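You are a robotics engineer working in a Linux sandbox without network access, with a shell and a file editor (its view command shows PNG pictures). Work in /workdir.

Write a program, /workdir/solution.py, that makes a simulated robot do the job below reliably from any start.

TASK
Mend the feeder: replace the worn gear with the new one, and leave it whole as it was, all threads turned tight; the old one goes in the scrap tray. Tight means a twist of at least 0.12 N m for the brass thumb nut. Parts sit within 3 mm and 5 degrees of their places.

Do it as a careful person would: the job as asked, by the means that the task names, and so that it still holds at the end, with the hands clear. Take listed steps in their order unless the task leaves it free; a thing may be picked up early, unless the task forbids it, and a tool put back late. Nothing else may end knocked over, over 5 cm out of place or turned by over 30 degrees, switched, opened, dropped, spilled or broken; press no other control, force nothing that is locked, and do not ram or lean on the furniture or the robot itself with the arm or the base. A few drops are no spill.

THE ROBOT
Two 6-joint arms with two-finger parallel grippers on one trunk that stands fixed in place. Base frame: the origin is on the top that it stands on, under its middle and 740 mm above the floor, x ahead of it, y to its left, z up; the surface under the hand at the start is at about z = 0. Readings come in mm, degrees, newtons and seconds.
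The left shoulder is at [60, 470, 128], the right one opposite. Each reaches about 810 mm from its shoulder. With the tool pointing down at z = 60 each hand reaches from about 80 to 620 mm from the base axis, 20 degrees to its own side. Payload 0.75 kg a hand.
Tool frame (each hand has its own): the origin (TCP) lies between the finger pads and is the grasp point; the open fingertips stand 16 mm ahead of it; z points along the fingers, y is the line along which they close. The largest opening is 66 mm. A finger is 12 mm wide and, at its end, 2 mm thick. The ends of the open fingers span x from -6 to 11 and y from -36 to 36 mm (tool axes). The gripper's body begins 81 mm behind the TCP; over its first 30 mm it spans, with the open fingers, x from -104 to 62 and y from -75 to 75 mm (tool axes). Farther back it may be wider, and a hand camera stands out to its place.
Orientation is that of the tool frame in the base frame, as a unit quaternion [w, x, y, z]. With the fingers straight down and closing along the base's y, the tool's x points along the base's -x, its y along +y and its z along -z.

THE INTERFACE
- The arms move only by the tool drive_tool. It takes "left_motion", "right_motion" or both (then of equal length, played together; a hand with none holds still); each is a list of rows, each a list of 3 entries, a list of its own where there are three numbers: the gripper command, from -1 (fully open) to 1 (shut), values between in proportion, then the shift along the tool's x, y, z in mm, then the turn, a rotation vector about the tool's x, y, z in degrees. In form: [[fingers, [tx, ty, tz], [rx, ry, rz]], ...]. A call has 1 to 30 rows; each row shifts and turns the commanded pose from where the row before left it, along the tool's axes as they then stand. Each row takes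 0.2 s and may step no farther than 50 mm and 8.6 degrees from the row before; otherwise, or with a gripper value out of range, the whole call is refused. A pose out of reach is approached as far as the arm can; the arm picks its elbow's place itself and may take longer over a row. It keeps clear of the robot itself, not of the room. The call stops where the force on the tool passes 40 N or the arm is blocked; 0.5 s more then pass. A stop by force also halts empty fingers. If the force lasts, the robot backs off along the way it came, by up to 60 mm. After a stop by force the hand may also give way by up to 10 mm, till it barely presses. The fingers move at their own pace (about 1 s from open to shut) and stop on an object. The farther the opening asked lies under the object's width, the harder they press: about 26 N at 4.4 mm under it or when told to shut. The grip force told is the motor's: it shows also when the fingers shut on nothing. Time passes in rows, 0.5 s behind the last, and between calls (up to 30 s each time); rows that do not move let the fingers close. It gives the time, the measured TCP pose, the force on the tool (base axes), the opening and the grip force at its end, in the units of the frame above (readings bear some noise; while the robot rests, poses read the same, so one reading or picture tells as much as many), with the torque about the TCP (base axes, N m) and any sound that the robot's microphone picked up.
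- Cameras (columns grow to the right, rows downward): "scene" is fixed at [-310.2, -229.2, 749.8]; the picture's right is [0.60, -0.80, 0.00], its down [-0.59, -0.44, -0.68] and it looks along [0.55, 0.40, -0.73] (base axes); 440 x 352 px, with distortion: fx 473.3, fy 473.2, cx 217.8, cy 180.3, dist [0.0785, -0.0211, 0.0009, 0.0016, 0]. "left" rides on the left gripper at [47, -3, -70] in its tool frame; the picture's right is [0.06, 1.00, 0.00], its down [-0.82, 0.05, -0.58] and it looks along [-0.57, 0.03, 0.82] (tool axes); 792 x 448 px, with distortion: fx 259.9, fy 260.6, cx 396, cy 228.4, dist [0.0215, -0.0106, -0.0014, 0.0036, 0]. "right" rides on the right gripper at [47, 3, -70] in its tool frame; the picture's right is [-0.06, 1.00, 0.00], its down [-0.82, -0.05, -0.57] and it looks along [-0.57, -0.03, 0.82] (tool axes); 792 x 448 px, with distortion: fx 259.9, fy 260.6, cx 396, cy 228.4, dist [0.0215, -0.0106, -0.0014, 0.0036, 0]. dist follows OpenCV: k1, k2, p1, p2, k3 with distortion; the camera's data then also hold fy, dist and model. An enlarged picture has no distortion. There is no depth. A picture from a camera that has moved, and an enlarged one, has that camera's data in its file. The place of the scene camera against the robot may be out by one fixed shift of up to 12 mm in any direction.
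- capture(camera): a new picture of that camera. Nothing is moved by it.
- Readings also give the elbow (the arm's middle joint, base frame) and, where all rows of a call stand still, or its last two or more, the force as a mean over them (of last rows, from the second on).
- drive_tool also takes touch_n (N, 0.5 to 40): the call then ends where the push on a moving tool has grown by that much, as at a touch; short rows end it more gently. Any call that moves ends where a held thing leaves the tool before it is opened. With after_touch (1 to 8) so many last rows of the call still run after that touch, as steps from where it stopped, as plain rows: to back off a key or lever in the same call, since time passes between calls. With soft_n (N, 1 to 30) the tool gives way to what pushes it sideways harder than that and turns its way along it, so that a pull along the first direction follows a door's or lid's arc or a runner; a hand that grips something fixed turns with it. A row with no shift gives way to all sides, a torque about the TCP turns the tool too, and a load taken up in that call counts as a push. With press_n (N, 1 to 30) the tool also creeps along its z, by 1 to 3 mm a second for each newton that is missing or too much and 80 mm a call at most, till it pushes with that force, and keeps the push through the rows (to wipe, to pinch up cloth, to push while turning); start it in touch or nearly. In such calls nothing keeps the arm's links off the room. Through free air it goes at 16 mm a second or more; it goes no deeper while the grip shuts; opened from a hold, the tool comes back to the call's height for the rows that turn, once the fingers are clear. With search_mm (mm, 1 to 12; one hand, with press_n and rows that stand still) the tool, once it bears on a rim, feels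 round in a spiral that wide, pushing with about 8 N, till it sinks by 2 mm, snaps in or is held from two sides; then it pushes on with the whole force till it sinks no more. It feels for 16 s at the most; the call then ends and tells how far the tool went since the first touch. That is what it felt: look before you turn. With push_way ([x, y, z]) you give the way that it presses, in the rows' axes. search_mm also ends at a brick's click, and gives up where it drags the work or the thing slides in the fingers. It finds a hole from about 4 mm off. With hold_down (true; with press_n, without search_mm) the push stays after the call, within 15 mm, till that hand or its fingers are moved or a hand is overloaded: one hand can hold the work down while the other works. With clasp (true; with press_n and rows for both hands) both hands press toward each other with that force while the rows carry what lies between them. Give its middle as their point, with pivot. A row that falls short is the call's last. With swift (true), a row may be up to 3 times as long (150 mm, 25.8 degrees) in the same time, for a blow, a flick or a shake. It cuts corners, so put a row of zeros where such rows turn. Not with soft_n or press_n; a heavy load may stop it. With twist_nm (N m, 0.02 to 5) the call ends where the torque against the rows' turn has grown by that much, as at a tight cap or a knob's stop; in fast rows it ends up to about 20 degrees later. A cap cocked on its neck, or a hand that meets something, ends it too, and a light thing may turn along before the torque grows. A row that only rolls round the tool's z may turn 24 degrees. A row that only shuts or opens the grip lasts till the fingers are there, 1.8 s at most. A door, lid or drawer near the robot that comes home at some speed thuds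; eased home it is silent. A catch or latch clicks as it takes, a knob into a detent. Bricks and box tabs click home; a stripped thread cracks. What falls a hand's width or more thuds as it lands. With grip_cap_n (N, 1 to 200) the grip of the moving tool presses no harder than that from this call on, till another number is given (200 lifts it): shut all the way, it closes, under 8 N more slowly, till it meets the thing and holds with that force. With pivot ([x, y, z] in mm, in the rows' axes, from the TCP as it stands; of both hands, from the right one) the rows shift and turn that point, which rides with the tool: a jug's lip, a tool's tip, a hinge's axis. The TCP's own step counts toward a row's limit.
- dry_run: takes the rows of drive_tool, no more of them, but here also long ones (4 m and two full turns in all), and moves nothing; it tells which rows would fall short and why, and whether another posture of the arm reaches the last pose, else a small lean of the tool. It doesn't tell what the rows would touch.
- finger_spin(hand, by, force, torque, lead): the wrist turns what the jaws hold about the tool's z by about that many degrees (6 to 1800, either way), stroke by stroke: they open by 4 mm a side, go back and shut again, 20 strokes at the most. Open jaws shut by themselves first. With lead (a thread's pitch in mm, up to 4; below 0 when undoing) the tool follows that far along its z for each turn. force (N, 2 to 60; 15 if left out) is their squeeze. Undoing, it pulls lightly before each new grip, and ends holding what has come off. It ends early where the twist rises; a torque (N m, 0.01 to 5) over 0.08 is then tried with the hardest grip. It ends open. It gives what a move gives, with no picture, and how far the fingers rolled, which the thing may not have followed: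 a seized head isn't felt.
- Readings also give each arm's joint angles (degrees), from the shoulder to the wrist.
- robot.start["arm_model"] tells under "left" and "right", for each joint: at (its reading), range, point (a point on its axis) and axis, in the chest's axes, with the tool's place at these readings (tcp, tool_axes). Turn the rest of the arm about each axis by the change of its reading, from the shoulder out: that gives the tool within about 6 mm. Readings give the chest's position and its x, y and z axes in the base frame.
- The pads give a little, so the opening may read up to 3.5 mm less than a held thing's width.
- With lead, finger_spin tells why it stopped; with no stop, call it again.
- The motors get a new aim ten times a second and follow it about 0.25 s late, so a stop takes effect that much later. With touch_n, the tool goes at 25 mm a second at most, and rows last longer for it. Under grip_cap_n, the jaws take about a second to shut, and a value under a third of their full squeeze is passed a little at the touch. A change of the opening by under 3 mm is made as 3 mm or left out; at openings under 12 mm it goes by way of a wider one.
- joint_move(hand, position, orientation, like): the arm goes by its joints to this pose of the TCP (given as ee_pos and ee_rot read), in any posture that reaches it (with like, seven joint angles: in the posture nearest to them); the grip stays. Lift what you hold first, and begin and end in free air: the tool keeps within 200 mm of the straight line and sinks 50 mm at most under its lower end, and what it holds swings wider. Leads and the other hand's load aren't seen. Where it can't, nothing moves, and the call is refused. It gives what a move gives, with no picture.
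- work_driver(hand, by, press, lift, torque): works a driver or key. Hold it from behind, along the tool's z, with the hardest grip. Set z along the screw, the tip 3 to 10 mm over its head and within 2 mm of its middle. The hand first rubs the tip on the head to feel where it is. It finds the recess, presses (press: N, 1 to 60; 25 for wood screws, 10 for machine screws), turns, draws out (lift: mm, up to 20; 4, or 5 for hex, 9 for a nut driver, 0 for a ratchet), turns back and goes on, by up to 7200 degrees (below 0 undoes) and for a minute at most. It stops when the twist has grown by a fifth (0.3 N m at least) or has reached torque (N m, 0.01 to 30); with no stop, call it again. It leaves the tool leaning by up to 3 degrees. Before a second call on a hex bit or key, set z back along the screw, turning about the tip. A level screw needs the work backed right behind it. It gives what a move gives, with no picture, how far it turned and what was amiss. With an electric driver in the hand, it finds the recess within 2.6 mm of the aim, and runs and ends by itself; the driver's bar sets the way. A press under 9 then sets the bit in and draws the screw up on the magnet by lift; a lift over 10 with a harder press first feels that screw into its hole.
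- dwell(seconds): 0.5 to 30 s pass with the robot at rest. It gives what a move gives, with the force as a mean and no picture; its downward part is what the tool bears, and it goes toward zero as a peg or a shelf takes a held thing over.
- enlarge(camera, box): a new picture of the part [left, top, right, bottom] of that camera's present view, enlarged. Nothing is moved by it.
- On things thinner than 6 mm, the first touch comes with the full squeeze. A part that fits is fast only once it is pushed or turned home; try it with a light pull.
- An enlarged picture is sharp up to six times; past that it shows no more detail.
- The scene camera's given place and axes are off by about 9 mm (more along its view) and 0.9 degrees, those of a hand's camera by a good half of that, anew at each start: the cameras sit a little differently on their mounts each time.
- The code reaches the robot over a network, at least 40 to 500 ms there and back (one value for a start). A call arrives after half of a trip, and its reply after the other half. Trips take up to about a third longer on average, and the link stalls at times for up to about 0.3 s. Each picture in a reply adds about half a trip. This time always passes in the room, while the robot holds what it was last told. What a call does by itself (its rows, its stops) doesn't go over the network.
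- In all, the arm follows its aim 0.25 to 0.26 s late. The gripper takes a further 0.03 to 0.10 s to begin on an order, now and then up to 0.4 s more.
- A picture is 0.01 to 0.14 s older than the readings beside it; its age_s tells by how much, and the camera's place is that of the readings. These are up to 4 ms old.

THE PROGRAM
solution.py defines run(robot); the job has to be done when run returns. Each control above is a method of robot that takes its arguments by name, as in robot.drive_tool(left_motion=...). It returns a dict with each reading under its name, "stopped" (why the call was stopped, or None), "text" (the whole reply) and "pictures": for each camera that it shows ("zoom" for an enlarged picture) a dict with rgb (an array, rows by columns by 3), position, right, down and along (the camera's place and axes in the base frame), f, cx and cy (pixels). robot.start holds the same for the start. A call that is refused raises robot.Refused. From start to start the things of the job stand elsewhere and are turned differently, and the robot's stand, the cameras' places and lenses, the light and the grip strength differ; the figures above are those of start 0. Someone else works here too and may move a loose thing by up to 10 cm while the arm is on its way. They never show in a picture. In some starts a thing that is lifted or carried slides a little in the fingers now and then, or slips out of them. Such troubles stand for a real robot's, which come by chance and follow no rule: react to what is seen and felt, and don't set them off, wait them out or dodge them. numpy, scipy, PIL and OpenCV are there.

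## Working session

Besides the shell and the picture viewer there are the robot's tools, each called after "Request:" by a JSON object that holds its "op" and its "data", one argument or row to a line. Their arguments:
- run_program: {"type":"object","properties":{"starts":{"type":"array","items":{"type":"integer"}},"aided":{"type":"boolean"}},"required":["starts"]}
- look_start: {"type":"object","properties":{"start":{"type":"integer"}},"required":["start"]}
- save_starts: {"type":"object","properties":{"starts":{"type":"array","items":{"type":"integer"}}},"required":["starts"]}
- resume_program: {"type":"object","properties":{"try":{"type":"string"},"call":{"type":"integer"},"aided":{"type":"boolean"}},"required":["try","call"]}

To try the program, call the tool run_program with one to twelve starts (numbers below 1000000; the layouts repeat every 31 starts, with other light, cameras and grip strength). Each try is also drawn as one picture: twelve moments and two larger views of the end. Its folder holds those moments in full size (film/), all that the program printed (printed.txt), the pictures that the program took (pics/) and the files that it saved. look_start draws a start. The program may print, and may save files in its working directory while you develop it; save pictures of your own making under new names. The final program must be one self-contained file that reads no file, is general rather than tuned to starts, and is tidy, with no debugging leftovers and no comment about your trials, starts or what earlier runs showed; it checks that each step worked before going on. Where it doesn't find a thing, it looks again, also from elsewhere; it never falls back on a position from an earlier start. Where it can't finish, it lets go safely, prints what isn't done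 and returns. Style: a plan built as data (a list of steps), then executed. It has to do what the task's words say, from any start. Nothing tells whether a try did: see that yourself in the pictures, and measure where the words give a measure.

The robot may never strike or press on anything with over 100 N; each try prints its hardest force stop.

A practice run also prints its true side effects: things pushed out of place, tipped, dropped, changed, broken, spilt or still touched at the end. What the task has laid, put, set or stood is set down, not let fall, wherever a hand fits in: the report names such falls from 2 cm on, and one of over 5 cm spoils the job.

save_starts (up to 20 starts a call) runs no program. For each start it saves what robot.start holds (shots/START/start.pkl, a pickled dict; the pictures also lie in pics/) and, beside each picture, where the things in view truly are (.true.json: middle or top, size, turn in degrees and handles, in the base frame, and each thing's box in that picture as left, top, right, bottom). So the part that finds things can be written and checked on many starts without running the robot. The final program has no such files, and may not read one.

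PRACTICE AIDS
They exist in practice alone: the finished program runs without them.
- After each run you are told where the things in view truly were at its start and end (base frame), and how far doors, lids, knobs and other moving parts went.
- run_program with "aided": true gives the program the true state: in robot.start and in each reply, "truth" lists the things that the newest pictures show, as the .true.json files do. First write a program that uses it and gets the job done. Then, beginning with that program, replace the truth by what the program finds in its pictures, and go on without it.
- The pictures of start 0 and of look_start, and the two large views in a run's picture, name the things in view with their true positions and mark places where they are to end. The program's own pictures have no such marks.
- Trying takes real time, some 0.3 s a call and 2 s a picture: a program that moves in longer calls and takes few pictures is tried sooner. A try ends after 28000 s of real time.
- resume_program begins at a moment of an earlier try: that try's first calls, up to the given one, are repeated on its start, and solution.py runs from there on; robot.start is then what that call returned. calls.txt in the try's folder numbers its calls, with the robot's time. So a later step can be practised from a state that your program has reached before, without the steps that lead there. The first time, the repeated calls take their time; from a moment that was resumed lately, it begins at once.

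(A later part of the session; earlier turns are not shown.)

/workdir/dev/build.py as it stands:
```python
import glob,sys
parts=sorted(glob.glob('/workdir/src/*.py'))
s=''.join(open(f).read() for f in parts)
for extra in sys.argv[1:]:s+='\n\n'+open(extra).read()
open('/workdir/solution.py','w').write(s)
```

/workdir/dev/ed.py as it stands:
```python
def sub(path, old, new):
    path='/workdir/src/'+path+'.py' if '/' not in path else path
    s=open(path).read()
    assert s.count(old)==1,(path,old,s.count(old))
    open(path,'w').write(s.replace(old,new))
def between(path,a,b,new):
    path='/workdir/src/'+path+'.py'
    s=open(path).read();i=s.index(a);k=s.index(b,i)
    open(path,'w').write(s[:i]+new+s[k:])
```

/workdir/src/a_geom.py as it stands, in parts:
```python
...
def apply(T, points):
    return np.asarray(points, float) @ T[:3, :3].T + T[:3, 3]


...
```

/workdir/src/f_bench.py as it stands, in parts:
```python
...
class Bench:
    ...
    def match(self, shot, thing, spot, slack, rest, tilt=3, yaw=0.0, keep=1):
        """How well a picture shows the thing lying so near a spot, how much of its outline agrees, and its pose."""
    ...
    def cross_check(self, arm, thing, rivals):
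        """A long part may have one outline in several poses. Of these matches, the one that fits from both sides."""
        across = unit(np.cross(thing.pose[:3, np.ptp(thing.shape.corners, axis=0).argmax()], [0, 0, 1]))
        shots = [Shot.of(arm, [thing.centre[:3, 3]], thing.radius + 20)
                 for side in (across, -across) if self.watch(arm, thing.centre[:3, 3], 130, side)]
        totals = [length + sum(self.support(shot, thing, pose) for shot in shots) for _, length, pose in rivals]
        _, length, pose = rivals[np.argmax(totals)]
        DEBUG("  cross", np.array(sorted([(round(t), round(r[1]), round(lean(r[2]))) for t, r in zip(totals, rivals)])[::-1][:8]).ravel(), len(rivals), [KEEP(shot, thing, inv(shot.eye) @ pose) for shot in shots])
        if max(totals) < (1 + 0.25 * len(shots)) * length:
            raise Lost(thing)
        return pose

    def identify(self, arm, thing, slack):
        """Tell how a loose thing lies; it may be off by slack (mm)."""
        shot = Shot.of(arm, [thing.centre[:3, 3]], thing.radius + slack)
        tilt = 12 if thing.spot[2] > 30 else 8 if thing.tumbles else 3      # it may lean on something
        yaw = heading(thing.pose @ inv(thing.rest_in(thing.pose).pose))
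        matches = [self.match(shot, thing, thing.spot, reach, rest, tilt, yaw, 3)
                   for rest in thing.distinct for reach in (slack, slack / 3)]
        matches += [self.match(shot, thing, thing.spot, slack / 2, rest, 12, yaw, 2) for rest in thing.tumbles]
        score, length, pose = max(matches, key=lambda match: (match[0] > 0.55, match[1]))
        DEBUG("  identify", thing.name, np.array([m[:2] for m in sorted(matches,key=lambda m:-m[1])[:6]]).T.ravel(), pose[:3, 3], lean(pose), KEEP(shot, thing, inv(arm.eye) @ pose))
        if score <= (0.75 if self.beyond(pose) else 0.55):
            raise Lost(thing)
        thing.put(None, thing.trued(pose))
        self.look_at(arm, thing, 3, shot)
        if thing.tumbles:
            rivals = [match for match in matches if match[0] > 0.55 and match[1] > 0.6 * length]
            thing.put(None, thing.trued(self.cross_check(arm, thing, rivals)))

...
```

```bash
cd /workdir; for r in 048_start90 049_start90 050_start90 051_start72 052_start72; do echo $r; grep -E "cross|found|truth" runs/$r/debug.txt | cut -c1-90; done | grep -vE "cross \[ *-" | head -130
```

```text
048_start90
484    truth [([129.0, -43.0, 70.0], -161.0, 62)]
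557    found [142.01 -45.06  68.95] lean 62.32 from feeder [-10.06  14.86  68.95]
580    found [140.54 -45.02  68.88] lean 61.77 from feeder [-9.28 16.11 68.89]
643    found [124.21 -52.3   39.78] lean 48.84 from feeder [-7.17 33.86 39.78]
783    found [135.49 -51.74  71.15] lean 31.57 from feeder [-11.73  23.31  71.16]
873    truth [([159.0, -29.0, 68.0], -62.0, 0)]
952    found [171.33 -30.94  68.93] lean 0.11 from feeder [-13.03 -17.7   68.93]
1025    truth [([162.0, -30.0, 74.0], 32.0, 12)]
1127    found [177.94 -14.48  35.92] lean 73.01 from feeder [ -2.3  -31.83  35.92]
1325    found [173.85 -32.73  74.33] lean 11.56 from feeder [-15.24 -19.18  74.33]
1389    truth [([139.0, -135.0, 9.0], 142.0, 79)]
1434    found [ 148.66 -135.68   18.79] lean 82.53 from feeder [-90.75  55.19  18.79]
049_start90
1527   cross [576 186 179 576 186 179 528 149 179] 3 ['#9', '#10']
050_start90
1526   cross [562 173 179 562 173 179 529 151 178] 3 ['#9', '#10']
1617   cross [578 194 179 578 194 179 560 176 178 532 147 175 367 123   1 367 123   1] 6 [
1699   cross [450 110  90 450 110  90 449 108  90 434  96  89 -22 159  99 -45 107  84 -98 
1782   cross [523 178  89 523 178  89 523 178  89 521 177  89] 4 ['#33', '#34']
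1856   cross [526 182  89 526 182  89 525 182  89 522 178  89 372 123  88 349 113  92] 6 [
1929   cross [497 152  89 497 152  89 488 141  89 487 145  89  77 123  81 -66 109  99] 6 [
2047   cross [ 512  160   90  444  111   90  444  111   90  443  104   90  439  107   90  
2124   cross [523 186   8 504 167   7 471 134   1 471 134   1 452 117   5] 5 ['#71', '#72'
2159    truth [([247.0, -52.0, 11.0], 173.0, 90)]
2227   cross [578 184  91] 1 ['#85', '#86']
2238    found [256.68 -55.52  10.69] lean 89.66 from feeder [-77.24 -78.65  10.69]
2332   cross [532 184  89 532 184  89 532 184  89 526 183  89 395 153  88 387 136  91 383 
2415   cross [529 185  89 529 185  89 528 185  89 408 153  89 387 146  91 382 147  90 369 
2493   cross [536 184  89 534 184  89 534 184  89 388 146  92 388 146  91 374 113  90 220 
2574   cross [528 184  89 527 183  89 527 183  89 406 149  88 383 143  92 382 143  91 316 
2647   cross [527 166   1 527 166   1 385 111 179 385 111 179 119 153  14] 5 ['#125', '#12
2676    truth [([127.0, -46.0, 70.0], -154.0, 62)]
2773   cross [537 179  63 535 175  62 535 175  62 534 173  62 534 173  62 396 140 124 392 
2779    found [139.15 -47.81  68.82] lean 62.38 from feeder [-11.07  17.87  68.82]
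2863   cross [531 161   1 531 161   1 475 112   4 373 106 179 373 106 179 370 174  12] 6 [
2933    truth [([-46.0, -139.0, 11.0], -40.0, 90)]
3009   cross [566 178  89 566 178  89 566 178  89 557 169  89] 4 ['#169', '#170']
3016    found [ -34.44 -139.69   12.72] lean 90.03 from feeder [ -1.25 214.02  12.72]
3116   cross [552 183  89 552 183  89 551 181  89 550 184  89 396 114  91 395 121  91 383 
3210   cross [524 164   1 524 164   1 357 106 179 357 106 179 176 172  13] 5 ['#185', '#18
3239    truth [([123.0, -15.0, 79.0], -60.0, 24)]
3368   cross [559 217  23 558 216  23 556 214  23 556 214  23 554 210  23 554 210  23] 6 [
3374    found [135.27 -17.3   78.92] lean 23.18 from feeder [17.02  6.67 78.92]
051_start72
362    truth [([222.0, 55.0, 75.0], 161.0, 44)]
954   cross [464 205  45 461 201  45 345 162 135 345 162 135 345 162 135 344 162 135] 6 ['
960    found [241.71  62.7   74.04] lean 44.55 from feeder [-16.79   2.2   74.07]
052_start72
363    truth [([225.0, 53.0, 75.0], 156.0, 45)]
474   cross [377 164  46 371 157  46 338 201 134 253 200 134 253 200 134 248 198 134] 6 ['
477    found [245.74  60.83  74.38] lean 45.70 from feeder [-16.78   4.83  74.38]
536   cross [676 261 179 654 259   2 652 261   2 652 261   2 641 226 179 285 199 165] 6 ['
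587   cross [706 262   5 706 262   5 695 267   4 676 267 175 648 260   6 647 258 175 571 2
593    found [240.85 183.95   4.73] lean 1.12 from feeder [-131.25  -40.76    4.73]
622    truth [([303.0, 73.0, 9.0], 70.0, 0)]
737   cross [96 57 46] 1 ['#53', '#54']
799   cross [ 122   39   54 -179   47  108] 2 ['#62', '#63']
804    found [244.2   87.64  14.46] lean 53.76 from feeder [-41.98  -5.51  14.46]
956   cross [ 20  43  25  14  55  68   6  72  80 -14  50 128 -18  55  26] 5 ['#82', '#83']
981   cross [  44   48  156  -10   50  125  -15   43   16  -19   50  132  -65   44   24  -
1008   cross [605 251   2 605 251   2 399 222 166] 3 ['#90', '#91']
1012    found [317.16  79.99   6.76] lean 0.61 from feeder [-59.24  65.87   6.76]
1047    truth [([231.0, 49.0, 75.0], -36.0, 42)]
1156   cross [443 200  43 437 195  42 395 205 137 395 205 137 391 203 137 391 203 137 383 
1161    found [250.19  57.52  73.3 ] lean 42.53 from feeder [-15.66  10.37  73.3 ]
1218   cross [545 266   2 545 264   2 545 264   2 391 258   7 387 240 171 373 239 171 369 
1278    truth [([218.0, 53.0, 76.0], -13.0, 54)]
1409   cross [245 195  55 243 193  55] 2 ['#144', '#145']
1459   cross [303 192  55 302 193  55] 2 ['#152', '#153']
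1462    found [238.46  61.79  74.16] lean 54.96 from feeder [-15.34  -2.15  74.16]
1511   cross [586 257   2 320 203  15 320 203  15 305 190 164 303 188 164 143 193  29] 6 [
```

```bash
cd /workdir; PYTHONPATH=dev python3 - <<'E'
from ed import *
sub('f_bench','''        _, length, pose = rivals[np.argmax(totals)]
''','''        pose = rivals[np.argmax(totals)][2]
''')
sub('f_bench','''        if max(totals) < (1 + 0.25 * len(shots)) * length:''','''        if max(totals) < 60 * (1 + len(shots)):''')
sub('f_bench','''            rivals = [match for match in matches if match[0] > 0.55 and match[1] > 0.6 * length]
''','''            rivals = [match for match in matches if match[0] > 0.55 and match[1] > 0.6 * length and
                      apply(match[2], thing.shape.corners)[:, 2].min() > -9] or [(score, length, pose)]
''')
E
python3 dev/build.py dev/xh.py dev/x11.py; grep -h "== step" runs/044_start74/debug.txt runs/044_start80/debug.txt | head -40
```

```text
2 == step 0 calibrate () call 1
37 == step 1 survey () call 21
122 == step 2 unscrew ('first nut',) call 51
247 == step 3 set_aside ('first nut',) call 128
267 == step 4 unscrew ('second nut',) call 141
365 == step 5 set_aside ('second nut',) call 197
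387 == step 6 set_aside ('cover',) call 211
424 == step 7 set_aside ('lever',) call 237
472 == step 8 scrap ('worn gear',) call 272
515 == step 9 fit ('new gear',) call 301
574 == step 10 fit ('lever',) call 347
626 == step 11 fit ('cover',) call 391
692 == step 12 start_nut ('first nut',) call 445
781 == step 13 screw_down ('first nut',) call 514
887 == step 14 start_nut ('second nut',) call 576
971 == step 15 screw_down ('second nut',) call 639
1067 == step 16 straighten ('cover',) call 693
1068 == step 17 withdraw () call 694
2 == step 0 calibrate () call 1
33 == step 1 survey () call 21
106 == step 2 unscrew ('first nut',) call 51
202 == step 3 set_aside ('first nut',) call 118
220 == step 4 unscrew ('second nut',) call 130
311 == step 5 set_aside ('second nut',) call 193
330 == step 6 set_aside ('cover',) call 207
365 == step 7 set_aside ('lever',) call 236
399 == step 8 scrap ('worn gear',) call 264
471 == step 9 fit ('new gear',) call 318
525 == step 10 fit ('lever',) call 372
597 == step 11 fit ('cover',) call 453
634 == step 12 start_nut ('first nut',) call 490
694 == step 13 screw_down ('first nut',) call 538
774 == step 14 start_nut ('second nut',) call 587
844 == step 15 screw_down ('second nut',) call 647
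932 == step 16 straighten ('cover',) call 698
933 == step 17 withdraw () call 699
```

Request:
{"op": "resume_program", "data": {
  "try": "044_start74",
  "call": 237,
  "aided": true
}}

```text
start 74: the program ran to its end; ended at 1320 s after 174 calls; force stops 0; side effects: none; picture: runs/053_start74/film.png
truly, at the start (base frame, mm): filament feeder middle [209.0, 31.0, 46.0], turned -63.0 degrees; new gear middle [138.0, 230.0, 16.0], turned 102.0 degrees; idler lever middle [208.0, 14.0, 68.0], turned -63.0 degrees; feeder cover middle [209.0, 31.0, 89.0], turned -63.0 degrees; brass thumb nut middle [193.0, 62.0, 93.0], turned -63.0 degrees; brass thumb nut middle [225.0, 0.0, 93.0], turned -63.0 degrees; worn gear middle [209.0, 31.0, 65.0], turned -63.0 degrees; scrap tray top [167.0, -121.0, 4.0], turned -71.0 degrees; feeder leaflet middle [396.0, 133.0, 133.0], turned -89.0 degrees; spares board middle [154.0, 252.0, 8.0], turned -126.0 degrees; scrap tray middle [167.0, -121.0, 11.0], turned -71.0 degrees
truly, at the end (base frame, mm): filament feeder middle [208.0, 32.0, 46.0], turned -63.0 degrees; new gear middle [138.0, 230.0, 16.0], turned 102.0 degrees; idler lever middle [222.0, 105.0, 35.0], turned -107.0 degrees; feeder cover middle [216.0, 374.0, 9.0], turned -60.0 degrees; brass thumb nut middle [111.0, 135.0, 7.0], turned 60.0 degrees; brass thumb nut middle [207.0, 167.0, 7.0], turned 91.0 degrees; worn gear middle [208.0, 32.0, 65.0], turned -62.0 degrees; scrap tray top [167.0, -121.0, 4.0], turned -71.0 degrees; feeder leaflet middle [396.0, 133.0, 133.0], turned -89.0 degrees; spares board middle [154.0, 252.0, 8.0], turned -126.0 degrees; scrap tray middle [167.0, -121.0, 11.0], turned -71.0 degrees
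resume /workdir/runs/044_start74/state.pkl 7 0.0
Trouble: the lever was dropped.
in find
    try:return _find(self,thing,fresh)
               ~~~~~^^^^^^^^^^^^^^^^^^
  File "solution.py", line 1518, in find
    raise Trouble(f"the {thing.name} cannot be found")
<run_path>.Trouble: the lever cannot be found

During handling of the above exception, another exception occurred:

Traceback (most recent call last):
  File "solution.py", line 2189, in run
    bad=job.carry_out(again,name)
  File "solution.py", line 2049, in carry_out
    self.find(lost[-1])
    ~~~~~~~~~^^^^^^^^^^
  File "solution.py", line 2201, in find
    if 'cannot be found' in str(e):raise RuntimeError('not found')
                                   ^^^^^^^^^^^^^^^^^^^^^^^^^^^^^^^
RuntimeError: not found
```

```bash
cd /workdir; cut -c1-220 runs/053_start74/debug.txt | head -150
```

```text
426 == step 7 set_aside ('lever',) call 1
426   grip cost 8.54 slant 0.00 rest 0 to False room 1.95
433   feeder 25 0.94 [-0.62  1.24 -0.37  0.39  0.1   0.03] at [216.6   34.55  -0.36] #0
437   feeder 0 0.89 [ 0.28 -0.11 -0.53 -0.22  0.07 -0.  ] at [215.31  32.94  -0.54] #1
444     settle 4 blocked [ 0.02 -0.23  2.05 -0.59 -0.23 -0.  ]
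444   take lever [ 0.02 -0.23  2.05 -0.59 -0.23 -0.  ] -4.50
445   opening 11.50
449   in hand lever 0.75 [-0.83 -0.16 -0.58 -0.11 -0.47  0.08] #2
458 !! DROP lever 16.94 7.55 111.87
462    truth [([222.0, 105.0, 35.0], -107.0, 90)]
470   overview #3
473   overview #4
476   overview #5
483   overview #6
486   overview #7
489   overview #8
489   sighting lever 0.75 [244.83  56.47   5.72] 56.58 90.15
506   feeder 25 0.94 [-0.35 -1.13 -0.2  -0.02 -0.11 -0.16] at [214.74  32.76  -0.19] #9
506   at feeder #10
520   feeder 25 0.94 [ 0.19 -0.17  0.05 -0.05 -0.    0.  ] at [214.61  33.48   0.05] #11
520   at feeder #12
520   sighting lever 0.74 [227.81 133.07  49.43] 54.24 79.32
520   sighting lever 0.69 [234.5   72.88  13.95] 45.57 100.51
520   sighting lever 0.68 [215.42  92.58  49.17] 65.75 96.99
520   sighting lever 0.66 [242.2  109.88  21.13] 121.66 104.32
554   identify lever [ 0.74  0.73  0.68  0.61  0.6   0.59 38.13 36.14 30.77 27.64 23.2  16.58] [209.36  65.19  10.75] 78.16 #13
554   lever 3 0.74 [-0.27  0.05 -0.1  -0.05 -0.03 -0.03] at [209.31  65.2   10.46] #14
580   cross [ -84   23  105 -102   38   78 -117   31  104 -133   36   79 -139   28  107] 5 ['#15', '#16']
586   identify lever [ 0.82  0.81  0.79  0.66  0.58  0.62 49.9  48.86 47.23 27.01 26.22 19.36] [241.25 114.04  27.91] 101.98 #17
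586   lever 3 0.83 [-0.31 -0.11  0.04 -0.02  0.03  0.  ] at [241.27 114.    27.58] #18
616   cross [-107   47   78 -122   50  102 -183   49   79] 3 ['#19', '#20']
620   identify lever [ 0.73  0.72  0.68  0.7   0.71  0.6  35.83 34.37 31.8  31.77 31.7  30.05] [240.94 114.04  29.32] 105.02 #21
620   lever 3 0.74 [-0.28 -0.1   0.07  0.    0.   -0.  ] at [240.95 114.02  29.02] #22
651   cross [-103   32   75 -109   32   76 -110   30   94 -111   36  105 -111   34  103 -162   32   78 -196   28   77 -197   29  102] 8 ['#23', '#24']
656   identify lever [ 0.83  0.78  0.61  0.72  0.69  0.58 51.33 45.6  37.24 35.96 30.44 23.14] [241.67 114.14  26.73] 102.12 #25
656   lever 3 0.81 [-0.3  -0.09  0.09  0.07  0.05 -0.02] at [241.65 114.13  26.4 ] #26
684   cross [-100   46   76 -123   37   86 -127   51  102 -189   36   77] 4 ['#27', '#28']
688   identify lever [ 0.68  0.74  0.88  0.7   0.75  0.73 52.29 49.73 49.45 44.08 38.64 36.52] [241.39 113.8    8.13] 103.56 #29
688   lever 3 0.68 [-0.03 -0.   -0.02 -0.    0.34  0.04] at [241.41 113.77   8.13] #30
717   cross [ -63   52  104 -122   49  100 -125   50   71 -133   44  109 -167   39  105 -179   34   75 -187   37   75] 7 ['#31', '#32']
721   overview #33
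724   overview #34
727   overview #35
734   overview #36
737   overview #37
740   overview #38
740   sighting lever 0.63 [215.72  58.93   5.48] 176.91 56.58
740   sighting lever 0.60 [262.25  71.46   3.15] -26.64 90.45
758   feeder 25 0.94 [-0.11 -0.23 -0.01 -0.06 -0.03  0.01] at [214.66  33.65  -0.01] #39
758   at feeder #40
770   feeder 25 0.94 [-0.02  0.46  0.03  0.1   0.02 -0.02] at [215.35  34.25   0.03] #41
770   at feeder #42
770   sighting lever 0.75 [227.88 133.28  48.94] 53.55 78.99
770   sighting lever 0.72 [234.67  72.98  14.46] 42.29 101.67
770   sighting lever 0.68 [208.12  63.03  24.54] 120.29 76.64
770   sighting lever 0.67 [215.45  92.78  48.78] 64.88 97.50
803   identify lever [ 0.81  0.79  0.74  0.74  0.56  0.63 48.38 46.42 39.85 38.85 20.63 20.56] [241.19 114.31  27.53] 102.65 #43
803   lever 3 0.82 [-0.31 -0.12  0.03 -0.04  0.02  0.01] at [241.22 114.26  27.21] #44
845   cross [-104   40   77 -120   48  103 -128   46   77 -187   39   79] 4 ['#45', '#46']
850   identify lever [ 0.81  0.79  0.79  0.79  0.8   0.76 48.62 47.71 46.72 46.48 45.96 39.48] [241.22 113.93  27.04] 100.34 #47
850   lever 3 0.82 [-0.03  0.    0.05  0.05  0.05  0.  ] at [241.19 113.95  27.01] #48
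891   cross [ -99   47   79 -102   39   99 -118   49  100 -123   48   80 -166   46   78 -180   46  102] 6 ['#49', '#50']
896   identify lever [ 0.69  0.66  0.66  0.63  0.62  0.61 51.54 45.02 42.3  37.7  33.29 30.51] [227.59  60.55  18.52] 102.85 #51
896   lever 3 0.69 [-0.07 -0.02 -0.01  0.01 -0.02 -0.  ] at [227.59  60.56  18.59] #52
936   cross [ -85   33  108 -100   52  103 -145   42  102 -195   38   80 -199   45   98] 5 ['#53', '#54']
942   identify lever [ 0.75  0.72  0.64  0.61  0.6   0.58 39.8  33.72 31.25 29.86 25.62 20.18] [223.   117.61   8.81] 77.59 #55
942   lever 3 0.75 [-0.   -0.   -0.02 -0.04 -0.    0.03] at [222.97 117.62   8.81] #56
978   cross [-113   34  102 -131   31  100 -168   30  127 -170   40   78 -205   26  137] 5 ['#57', '#58']
983   identify lever [ 0.8   0.77  0.6   0.57  0.58  0.58 46.04 42.47 23.61 17.69 16.36 16.24] [230.74  61.7    6.21] 98.69 #59
983   lever 3 0.78 [ 0.04  0.01  0.03  0.   -0.07 -0.03] at [230.72  61.71   6.16] #60
1020   cross [ -68   46   99 -133   42   78] 2 ['#61', '#62']
1026   identify lever [  0.94   0.66   0.64   0.61   0.61   0.51 117.97  41.8   33.33  30.09  28.54  27.3 ] [241.77 112.65  19.24] 93.25 #63
1026   lever 3 0.60 [-0.68 -0.17  0.06  0.02  0.13  0.02] at [241.74 112.61  18.54] #64
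1068   cross [-26 118  93] 1 ['#65', '#66']
1072   overview #67
1074   overview #68
1078   overview #69
1084   overview #70
1087   overview #71
1090   overview #72
1090   sighting lever 0.70 [220.79  56.06   5.21] -175.93 56.37
1102   feeder 25 0.94 [-0.14  0.02 -0.07  0.    0.01  0.04] at [214.77  33.92  -0.07] #73
1102   at feeder #74
1121   feeder 25 0.94 [ 0.16 -0.18 -0.03 -0.05 -0.02 -0.  ] at [214.69  33.62  -0.04] #75
1121   at feeder #76
1121   sighting lever 0.75 [238.77  87.05  14.69] 63.70 100.02
1121   sighting lever 0.74 [227.8  133.26  49.48] 53.34 78.60
1121   sighting lever 0.64 [208.46  62.79  24.63] 121.24 76.01
1155   identify lever [ 0.8   0.73  0.71  0.71  0.59  0.58 47.84 36.71 34.05 32.63 27.97 26.34] [222.89 117.76  10.9 ] 78.53 #77
1155   lever 3 0.82 [-0.02 -0.   -0.03 -0.02  0.01  0.03] at [222.86 117.76  10.92] #78
1195   cross [ -93   34  102 -134   37   76 -137   33  104 -155   48   79] 4 ['#79', '#80']
1199   identify lever [ 0.82  0.81  0.8   0.79  0.74  0.65 50.75 48.88 48.26 46.88 37.25 23.85] [241.46 114.49  27.47] 101.29 #81
1199   lever 3 0.83 [-0.33 -0.11  0.08 -0.02  0.04  0.01] at [241.44 114.46  27.12] #82
1234   cross [ -83   37  100  -97   47   79 -136   51  101 -141   48   79 -172   49   79] 5 ['#83', '#84']
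1239   identify lever [ 0.78  0.73  0.72  0.63  0.68  0.58 65.21 37.09 34.95 32.05 27.3  17.02] [233.82  86.98  61.13] 93.06 #85
1239   lever 3 0.78 [ 0.    0.01  0.01 -0.04 -0.14 -0.15] at [233.81  86.98  61.14] #86
1277   cross [-64  65  93] 1 ['#87', '#88']
1282   identify lever [ 0.7   0.68  0.77  0.66  0.66  0.66 54.78 47.17 45.19 44.29 43.77 41.41] [227.13  60.77  20.2 ] 101.01 #89
1282   lever 3 0.70 [-0.1  -0.02 -0.01  0.01 -0.01  0.02] at [227.12  60.77  20.3 ] #90
1319   cross [-101   41  108 -103   55  101 -133   44  101 -135   38  162 -144   45   80 -176   44  101 -184   39   81 -184   35   79] 9 ['#91', '#92']
```

View /workdir/runs/053_start74/film.png

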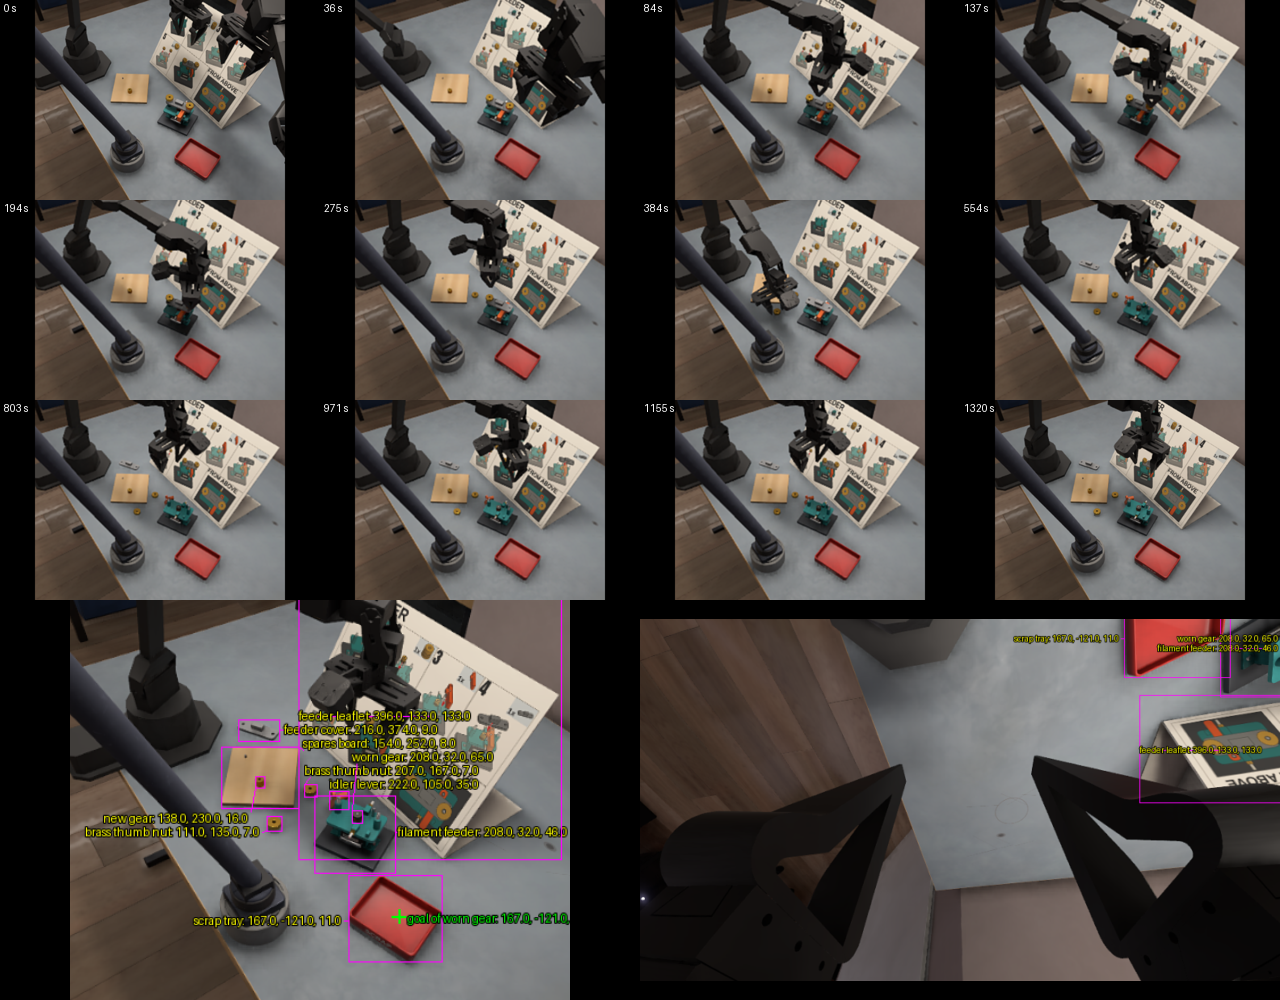

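```bash
cd /workdir/dev; python3 show.py 053_start74 12 13 17 19 20 63 65 66 85 -f -c 3 -h 330; cat show.py | head -40
```

```text
from lib import *
# usage: show.py run idx... [-h height] [-c cols] [-p] (plain) [-f] (full)
args=sys.argv[2:];h=380;cols=3;plain='-p' in args;full='-f' in args;args=[a for a in args if a not in('-p','-f')]
if '-h' in args:i=args.index('-h');h=int(args[i+1]);del args[i:i+2]
if '-c' in args:i=args.index('-c');cols=int(args[i+1]);del args[i:i+2]
L=load(sys.argv[1]);TH={t.name:t for t in make_things()};ims=[]
for i in args:
    e=L[int(i)];v=V(e)
    if e['T'] is None or plain:im=(255*(v.rgb/255.)**0.75).astype(np.uint8)[:,:,::-1].copy()
    else:
        hide=[(finger_shape(round(e['w'])),inv(e['cam']))]+[(TH[n].shape,T) for n,T in e['things'].items() if n not in(e['tag'],'scrap tray')]
        im=draw(v,[(TH[e['tag']].shape,e['T'])],hide=hide,crop=not full)
    im=cv2.resize(im,(im.shape[1]*h//im.shape[0],h),interpolation=cv2.INTER_AREA);cv2.putText(im,'#%s %s t%.0f'%(i,e['tag'],e['t']),(4,16),0,.55,(0,255,255),1);ims.append(im)
mont(ims,'/workdir/tmp/m.png',cols,h)
```

View /workdir/tmp/m.png

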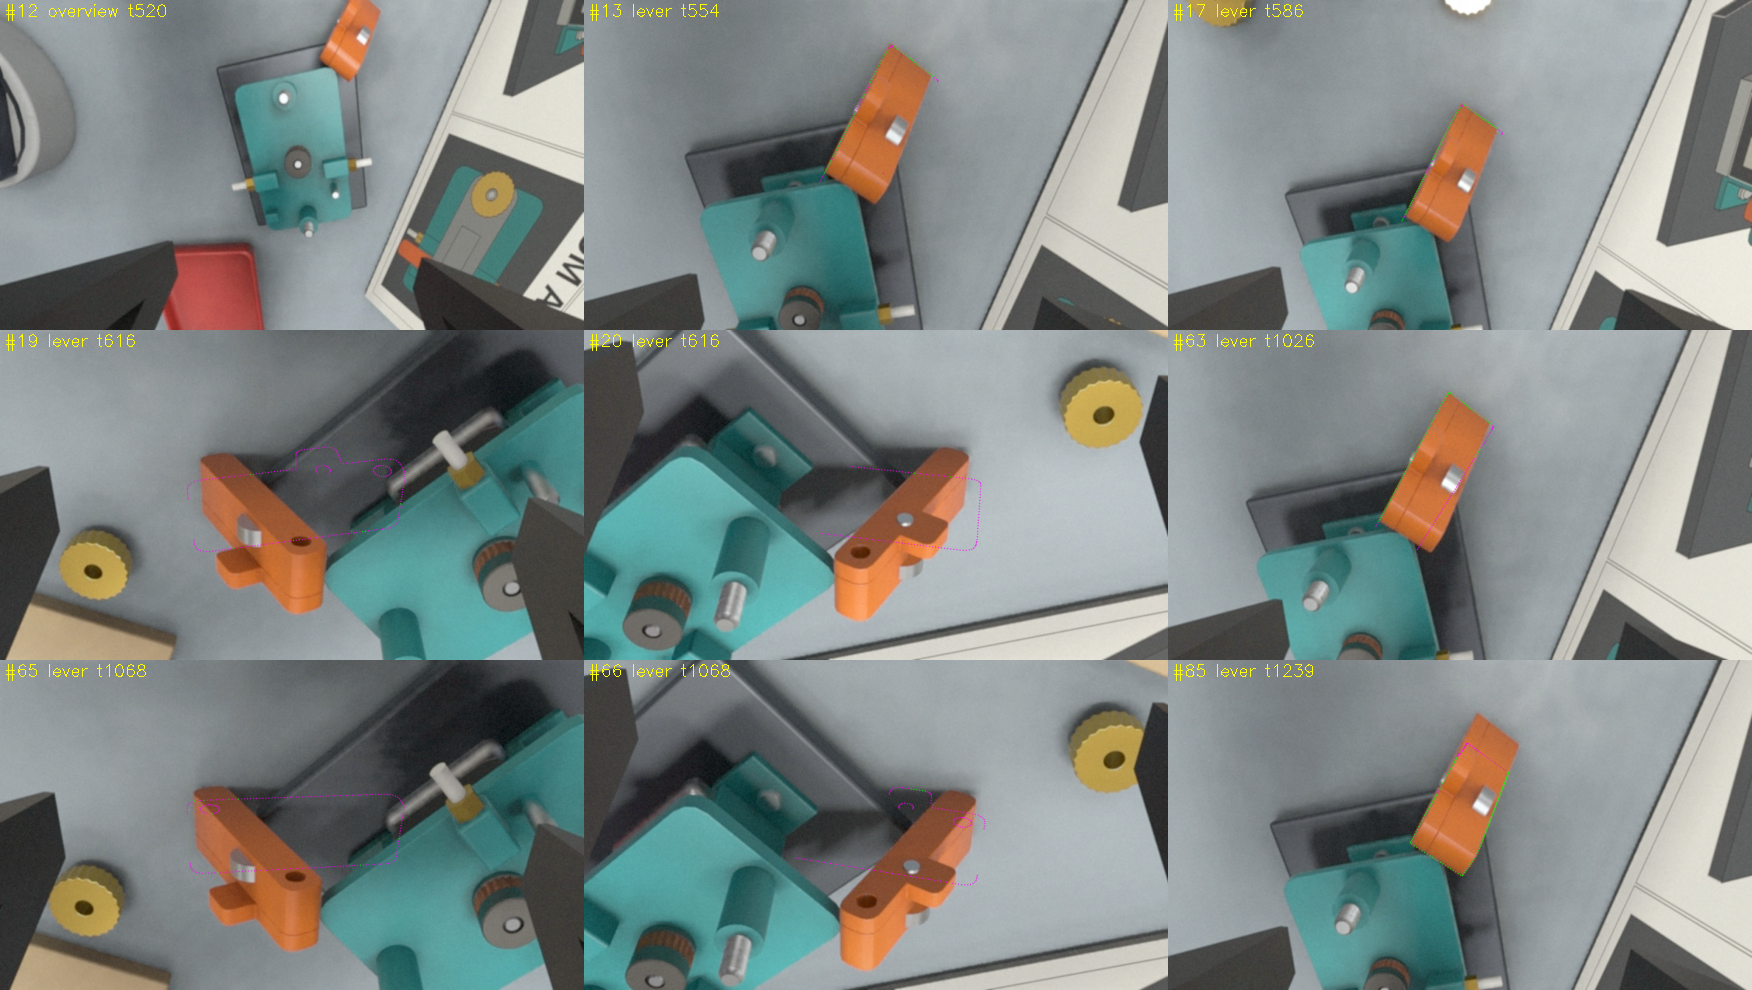

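```bash
cd /workdir; cat src/c_view.py src/b_shape.py
```

```text
# ---------------------------------------------------------------- fitting shapes to pictures

def tone(rgb):
    """Brightness and two colour contrasts, whose differences hardly depend on the light."""
    log = np.log(np.asarray(rgb, np.float32) + 14)
    return np.stack([log.mean(-1) * 0.6, log[..., 0] - log[..., 1], log[..., 1] - log[..., 2]], -1)


def expected_steps():
    """For each inner and outer material, the ways in which the tone may step across their edge."""
    steps = np.zeros((len(MATERIALS), len(MATERIALS), 4, 3), np.float32)
    for i, inner in enumerate(COLOURS.values()):
        for k, outer in enumerate(COLOURS.values()):
            ways = [unit(tone(b) - tone(a)) for a in inner for b in outer] if i != k else [(1, 0, 0), (-1, 0, 0)]
            steps[i, k] = (ways * 4)[:4]
    return steps


STEPS = expected_steps()


class View:
    """A picture without distortion. Poses of things in it are given in the camera's frame."""

    def __init__(self, picture):
        self.rgb = picture["rgb"]
        self.f, self.centre = picture["f"], np.array([picture["cx"], picture["cy"]])
        if picture.get("dist") is not None:
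            cx, cy = self.centre
            lens = np.array([[self.f, 0, cx], [0, picture["fy"], cy], [0, 0, 1]])
            ideal = np.array([[self.f, 0, cx], [0, self.f, cy], [0, 0, 1]])
            self.rgb = cv2.undistort(self.rgb, lens, np.array(picture["dist"], float), None, ideal)
        axes = np.array([picture["right"], picture["down"], picture["along"]]).T
        self.pose = frame(picture["position"], Rotation.from_matrix(axes).as_matrix())
        self.size = np.array(self.rgb.shape[1::-1])
        self.smooth = cv2.GaussianBlur(self.rgb.astype(np.float32), (0, 0), 0.9)
        self.coarse = {}

    def project(self, points):
        return self.f * points[..., :2] / np.maximum(points[..., 2:], 1.0) + self.centre

    def rays(self, pixels):
        flat = (np.asarray(pixels, float) - self.centre) / self.f
        return np.concatenate([flat, np.ones_like(flat[..., :1])], -1)

    def inside(self, pixels, margin=0):
        return ((pixels >= margin) & (pixels <= self.size - 1 - margin)).all(-1)

    def colours(self, pixels):
        pixels = np.asarray(pixels, np.float32)
        return cv2.remap(self.smooth, pixels[..., 0], pixels[..., 1], cv2.INTER_LINEAR, None, cv2.BORDER_REPLICATE)

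    def sharpness(self, pixels, reach):
        """The steepest step in brightness near these pixels; the edge of a shadow is soft."""
        light = cv2.GaussianBlur(tone(self.smooth)[..., 0], (0, 0), 1.0)
        steep = cv2.morphologyEx(light, cv2.MORPH_GRADIENT, np.ones((4, 4)))
        steep = cv2.dilate(steep, np.ones((2 * int(reach) + 1,) * 2))
        return cv2.remap(steep, *np.float32(np.moveaxis(pixels, -1, 0)), cv2.INTER_NEAREST)

    def ripple(self, lines, pose):
        """How much the brightness varies along most of these lines on a thing."""
        light = tone(self.colours(self.project(apply(pose, lines))))[..., 0]
        return np.percentile(np.abs(light - cv2.blur(light, (11, 1))).mean(1), 30)

    def cast(self, pixels, things):
        """Depth and material of what the (shape, pose) pairs show at these pixels."""
        rays = self.rays(pixels)
        depth, material = np.full(len(rays), np.inf), np.zeros(len(rays), int)
        for shape, pose in things:
            d, m = shape.hit(inv(pose)[:3, 3], rays @ pose[:3, :3])
            material[d < depth] = m[d < depth]
            depth = np.minimum(d, depth)
        return depth, material

    def outline(self, shape, pose, others=()):
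        """The shape's edge points that should show, each with its normal, tone steps and weight."""
        sight = unit(inv(pose)[:3, 3] - shape.points)
        facing0, facing1 = (sight * shape.n0).sum(1), (sight * shape.n1).sum(1)
        contour = (facing0 * facing1 < 0) & (shape.kind != 2)
        crease = (shape.kind == 1) & (facing0 > 0.1) & (facing1 > 0.1)
        keep = np.flatnonzero(contour | crease | ((shape.kind == 2) & (facing1 > 0.3)))
        outward = unit(np.cross(shape.tangents[keep], sight[keep]))
        away = shape.n0[keep] + contour[keep, None] * shape.n1[keep]
        outward *= np.sign((outward * away).sum(1))[:, None]
        points = shape.points[keep] + outward * shape.rounding[keep, None]
        seen = apply(pose, points)
        pixels = self.project(seen)
        ahead = unit(self.project(apply(pose, points + 0.1 * shape.tangents[keep])) - pixels)
        normals = ahead[:, ::-1] * [1, -1]
        normals *= np.sign(((self.project(apply(pose, points + 0.1 * outward)) - pixels) * normals).sum(1))[:, None]
        gap = np.maximum(2.5, 0.45 * self.f / seen[:, 2:] * (0.8 + shape.rounding[keep, None] / 2))
        depth, material = self.cast(np.vstack([pixels - gap * normals, pixels + gap * normals]),
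                                    [(shape, pose), *others])
        (inner_depth, outer_depth), (inner, outer) = np.split(depth, 2), np.split(material, 2)
        own, line = shape.material[keep], contour[keep]
        good = self.inside(pixels, 5) & (seen[:, 2] > 10) & (inner == own) & (inner_depth > seen[:, 2] - 6)
        good &= np.where(line, (outer != own) & (outer_depth > seen[:, 2] - 0.5), outer == own)
        outer = np.where(shape.kind[keep] == 2, MATERIALS.index("hole"), outer)
        slant = np.sqrt(1 - (shape.tangents[keep] * sight[keep]).sum(1) ** 2)
        weights = shape.weight[keep] * slant * np.where(crease[keep], 0.5, 1.0)
        return points[good], normals[good], STEPS[own[good], outer[good]], weights[good], keep[good]

    def find_edges(self, pixels, normals, steps, reach):
        """Offset along each normal of the likeliest edge within reach, and how clear it is (0 to 1)."""
        n = int(np.ceil(reach)) + 4
        offsets = np.arange(-n, n + 1)
        line = pixels[:, None] + offsets[None, :, None] * normals[:, None]
        side = 1.5 * (normals[:, ::-1] * [1, -1])[:, None]
        profile = (self.colours(line - side) + self.colours(line) + self.colours(line + side)) / 3
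        tones = tone(profile)
        change = tones[:, 2:] - tones[:, :-2]
        size = np.linalg.norm(change, axis=-1) + 1e-6
        along = np.einsum("nkc,nwc->nkw", change, steps).max(-1).clip(0)
        score = along * along / size
        peak = np.zeros(score.shape, bool)
        peak[:, 3:-3] = ((score >= np.roll(score, 1, 1)) & (score >= np.roll(score, -1, 1)))[:, 3:-3]
        merit = peak * score / (score + 0.12) * np.exp(-0.5 * (offsets[1:-1] / reach) ** 2)
        rows, best = np.arange(len(pixels)), merit.argmax(1).clip(3, 2 * n - 5)
        window = profile[rows[:, None], best[:, None] + np.arange(-2, 5)]
        rise = np.einsum("nkc,nc->nk", np.diff(window, axis=1), unit(window[:, 5] - window[:, 1])).clip(0)
        rise = (rise - 0.3 * rise.max(1, keepdims=True)).clip(0) + 1e-6
        found = offsets[best + 1] + rise @ np.arange(-2.5, 3) / rise.sum(1)
        return found, (peak[rows, best] * (score[rows, best] - 0.015) / 0.05).clip(0, 1)

    def fit(self, shape, pose, spread, others=(), reaches=(12, 8, 5, 3, 2.5), prior=None, about=np.eye(4)):
        """Refine a pose to the edges; spread says how far off it may be along and about the axes of "about".

        Returns the pose, the share of the outline that lies on edges, and the pose's covariance."""
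        prior = pose if prior is None else prior
        carry = np.kron(np.eye(2), about[:3, :3].T)
        carry[:3, 3:] = np.radians(about[:3, :3].T @ np.cross(np.eye(3), about[:3, 3]).T)
        stiffness = carry.T @ np.diag(1 / np.asarray(spread, float) ** 2) @ carry
        share, information = 0.0, stiffness
        for reach in reaches:
            points, normals, steps, weights, _ = self.outline(shape, pose, others)
            if len(points) < 8:
                return pose, 0.0, np.linalg.inv(stiffness)
            pixels = self.project(apply(pose, points))
            found, clear = self.find_edges(pixels, normals, steps, reach)
            targets = pixels + found[:, None] * normals
            for width in np.geomspace(reach * 0.6, max(0.7, reach * 0.2), 5):
                seen = apply(pose, points)
                misses = ((targets - self.project(seen)) * normals).sum(1)
                pull = np.c_[normals, -(normals * seen[:, :2]).sum(1) / seen[:, 2]] * self.f / seen[:, 2:]
                pull = pull @ pose[:3, :3]
                jacobian = np.c_[pull, np.radians(np.cross(points, pull))]
                trust = weights * clear / (1 + (misses / width) ** 2) ** 2 / (2.5 * width) ** 2
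                information = jacobian.T @ (jacobian * trust[:, None]) + stiffness
                gradient = jacobian.T @ (trust * misses) + stiffness @ twist(inv(pose) @ prior)
                pose = pose @ untwist(np.linalg.solve(information, gradient))
            share = float((weights * (clear > 0.3) * (np.abs(misses) < 1.5)).sum() / weights.sum())
        return pose, share, np.linalg.inv(information)

    def edge_map(self, cell, sector, ways):
        """On a coarse grid, how clearly (0 to 255) the tone steps in one of these ways towards one of 16 directions."""
        if cell not in self.coarse:
            tones = cv2.GaussianBlur(tone(self.smooth), (0, 0), 0.6 * cell)[::cell, ::cell]
            self.coarse[cell] = np.gradient(tones, axis=(1, 0))
        key = cell, sector, ways.tobytes()
        if key not in self.coarse:
            dx, dy = self.coarse[cell]
            c, s = np.float32([np.cos(sector * np.pi / 8), np.sin(sector * np.pi / 8)])
            across = np.max(cv2.split(cv2.transform(c * dx + s * dy, ways)), 0)
            lengthwise = np.sqrt(cv2.transform((c * dy - s * dx) ** 2, np.ones((1, 3))))
            self.coarse[key] = (2550 * (across - 0.7 * lengthwise)).clip(0, 255).astype(np.uint8)
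        return self.coarse[key]

    def sweep(self, shape, poses, reach, others=(), cell=3):
        """Try each pose at all shifts in the picture up to reach; gives (score, pose), best first."""
        n, results = int(reach / cell) + 1, []
        for pose in poses:
            points, normals, steps, weights, _ = self.outline(shape, pose, others)
            if len(points) < 8:
                continue
            stride = max(1, len(points) // 150)
            cells = np.round(self.project(apply(pose, points)) / cell).astype(int)
            sectors = np.round(np.arctan2(normals[:, 1], normals[:, 0]) * 8 / np.pi).astype(int) % 16
            votes = np.zeros((2 * n + 1, 2 * n + 1), np.float32)
            for (u, v), sector, ways, weight in zip(*(a[::stride] for a in (cells, sectors, steps, weights))):
                window = self.edge_map(cell, sector, ways)[max(0, v - n):v + n + 1, max(0, u - n):u + n + 1]
                top, left = max(0, n - v), max(0, n - u)
                votes[top:top + window.shape[0], left:left + window.shape[1]] += np.float32(weight / 255) * window
            v, u = np.unravel_index(votes.argmax(), votes.shape)
            middle = apply(pose, points).mean(0)
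            moved = self.rays(self.project(middle) + cell * (np.array([u, v]) - n)) * middle[2]
            results.append((votes[v, u] / weights[::stride].sum(), shift(*(moved - middle)) @ pose))
        return sorted(results, key=lambda r: -r[0])

    def locate(self, shape, guesses, slack, spread, others=(), about=np.eye(4), keep=2):
        """The best fit from guesses that may be off by slack (mm) across the line of sight."""
        scale = self.f / max(30, apply(guesses[0], shape.middle)[2])
        cell = int(np.clip(scale * shape.size / 70, 2, 6))
        starts = [pose for _, pose in self.sweep(shape, guesses, slack * scale, others, cell)[:keep]]
        reaches = [*np.geomspace(4 * cell, 3, 4), 2.5]
        fits = [self.fit(shape, pose, spread, others, reaches, about=about) for pose in starts or guesses[:1]]
        return max(fits, key=lambda fit: fit[1])


# ---------------------------------------------------------------- shapes of the things

# Each material with the colours in which it may show; "rest" is whatever lies behind.
COLOURS = {
    "rest": [(130, 137, 143), (215, 175, 125)],
    "black": [(50, 50, 55)],
    "finger": [(28, 26, 25)],
    "teal": [(35, 115, 110)],
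    "orange": [(200, 95, 50)],
    "red": [(175, 45, 42)],
    "wood": [(215, 175, 125)],
    "grey": [(85, 85, 88), (175, 175, 180)],
    "worn": [(60, 55, 52), (140, 132, 125)],
    "steel": [(70, 70, 70), (200, 200, 200)],
    "white": [(215, 212, 205)],
    "brass": [(150, 110, 30), (255, 250, 215)],
    "hole": [(35, 24, 10)],
}
MATERIALS = list(COLOURS)
PALEST = {"teal": 0.25, "red": 0.3, "wood": 0.4, "orange": 0.55}       # the least share of its tint that a colour shows


def circle(radius, x=0.0, y=0.0, n=32):
    a = (np.arange(n) + 0.5) * 2 * np.pi / n
    return np.c_[x + radius * np.cos(a), y + radius * np.sin(a)]


def oblong(x0, x1, y0, y1, corner=0.0, n=3):
    """Outline of a rectangle whose corners are rounded in n straight pieces."""
    if corner <= 0:
        return np.array([[x1, y1], [x0, y1], [x0, y0], [x1, y0]], float)
    centres = oblong(x0 + corner, x1 - corner, y0 + corner, y1 - corner)
    return np.array([c + corner * np.array([np.cos(a), np.sin(a)]) for k, c in enumerate(centres)
                     for a in (k + np.arange(n + 1) / n) * np.pi / 2])


class Solid:
    """A convex solid between two anticlockwise outlines, grown by a rounding radius."""

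    def __init__(self, material, low, high, rounding=0.0, weight=1.0, crease=False, foot=True):
        self.material = MATERIALS.index(material)
        self.low, self.high, self.rounding = low, high, rounding
        self.weight, self.crease, self.foot = weight, crease, foot
        following = np.roll(low, -1, 0), np.roll(high, -1, 0)
        self.sides = unit(np.cross(following[0] - high, following[1] - low))
        self.up = unit(np.cross(high, following[1]).sum(0))
        self.normals = np.vstack([self.sides, self.up, -self.up])
        self.offsets = (self.normals @ np.vstack([low, high]).T).max(1) + 0.8 * rounding

    def edges(self):
        """Each edge as its two ends, its two faces' normals, and whether it shows as a crease."""
        for i, side in enumerate(self.sides):
            k = (i + 1) % len(self.sides)
            yield self.high[i], self.high[k], side, self.up, self.crease
            yield self.low[i], self.high[i], side, self.sides[i - 1], False
            if self.foot:
                yield self.low[i], self.low[k], side, -self.up, self.crease


def prism(material, outline, z0, z1, pose=np.eye(4), **options):
    low, high = (apply(pose, np.c_[outline, np.full(len(outline), z)]) for z in (z0, z1))
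    return Solid(material, low, high, **options)


def block(material, x0, x1, y0, y1, z0, z1, r=0.0, **options):
    return prism(material, oblong(x0 + r, x1 - r, y0 + r, y1 - r), z0 + r, z1 - r, rounding=r, **options)


def cone(material, r0, r1, z0, z1, x=0.0, y=0.0, n=16, **options):
    low, high = (np.c_[circle(r, x, y, n), np.full(n, z)] for r, z in ((r0, z0), (r1, z1)))
    return Solid(material, low, high, **options)


class Shape:
    """A rigid thing: solids, the rims of its bores as (x, y, z, radius, up or down), and points along all edges."""

    def __init__(self, solids, bores=(), spacing=1.0):
        self.solids = solids
        rows = []
        for index, solid in enumerate(solids):
            for a, b, n0, n1, crease in solid.edges() if solid.weight else ():
                count = max(1, round(norm(b - a) / spacing))
                rows += [np.r_[a + (b - a) * (k + 0.5) / count, unit(b - a), n0, n1,
                               solid.rounding, solid.weight, solid.material, index, crease]
                         for k in range(count)]
        for x, y, z, radius, way in bores:
            rows += [np.r_[x + radius * c, y + radius * s, z, -s, c, 0, -c, -s, 0, 0, 0, way,
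                           0, 1, solids[0].material, -1, 2] for c, s in circle(1, n=24)]
        rows = np.array(rows)
        for index, solid in enumerate(solids):
            buried = (rows[:, :3] @ solid.normals.T < solid.offsets + 0.01).all(1)
            rows = rows[~(buried & (rows[:, 14] == solid.material) & (rows[:, 15] != index) & (rows[:, 16] != 2))]
        self.points, self.tangents, self.n0, self.n1 = np.split(rows[:, :12], 4, axis=1)
        self.rounding, self.weight = rows[:, 12], rows[:, 13]
        self.material, self.index, self.kind = rows[:, 14:].astype(int).T
        self.corners = np.vstack([np.vstack([s.low, s.high]) for s in solids])
        self.size = np.ptp(self.corners, axis=0).max()
        self.middle = (self.corners.min(0) + self.corners.max(0)) / 2
        self.bound = np.linalg.norm(self.corners - self.middle, axis=1).max() + 2

    def distance(self, points):
        """How far at least all the points stay outside the shape."""
        return min((points @ solid.normals.T - solid.offsets).max(1).min() for solid in self.solids)

    def hit(self, eye, rays):
        """Depth and material at which rays from the eye first meet the shape (inf and 0 for a miss)."""
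        depth, material = np.full(len(rays), np.inf), np.zeros(len(rays), int)
        if np.linalg.norm(np.cross(unit(rays), self.middle - eye), axis=1).min(initial=np.inf) > self.bound:
            return depth, material
        for solid in self.solids:
            slope = rays @ solid.normals.T
            slope[np.abs(slope) < 1e-9] = 1e-9
            t = (solid.offsets - solid.normals @ eye) / slope
            enter, leave = np.where(slope < 0, t, 0).max(1), np.where(slope > 0, t, np.inf).min(1)
            nearer = (enter < leave) & (enter < depth)
            depth[nearer], material[nearer] = enter[nearer], solid.material
        return depth, material


def rim(x0, x1, y0, y1, z, spacing=15):
    """Points round a level rectangle."""
    corners = oblong(x0, x1, y0, y1)
    sides = zip(corners, np.roll(corners, 1, 0))
    points = np.vstack([np.linspace(a, b, int(norm(b - a) / spacing) + 2) for a, b in sides])
    return np.c_[points, np.full(len(points), z)]


def lying(shape, orientation):
    """The pose in which a shape, so turned, lies with its middle over the origin."""
    pose = frame(rot=orientation[:3, :3]) @ shift(*-shape.middle)
    return shift(z=-apply(pose, shape.corners)[:, 2].min()) @ pose


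def joined(shapes):
    """One shape from (shape, pose) pairs."""
    return Shape([Solid(MATERIALS[s.material], apply(T, s.low), apply(T, s.high), s.rounding, s.weight,
                        s.crease, s.foot) for shape, T in shapes for s in shape.solids], spacing=2)
```

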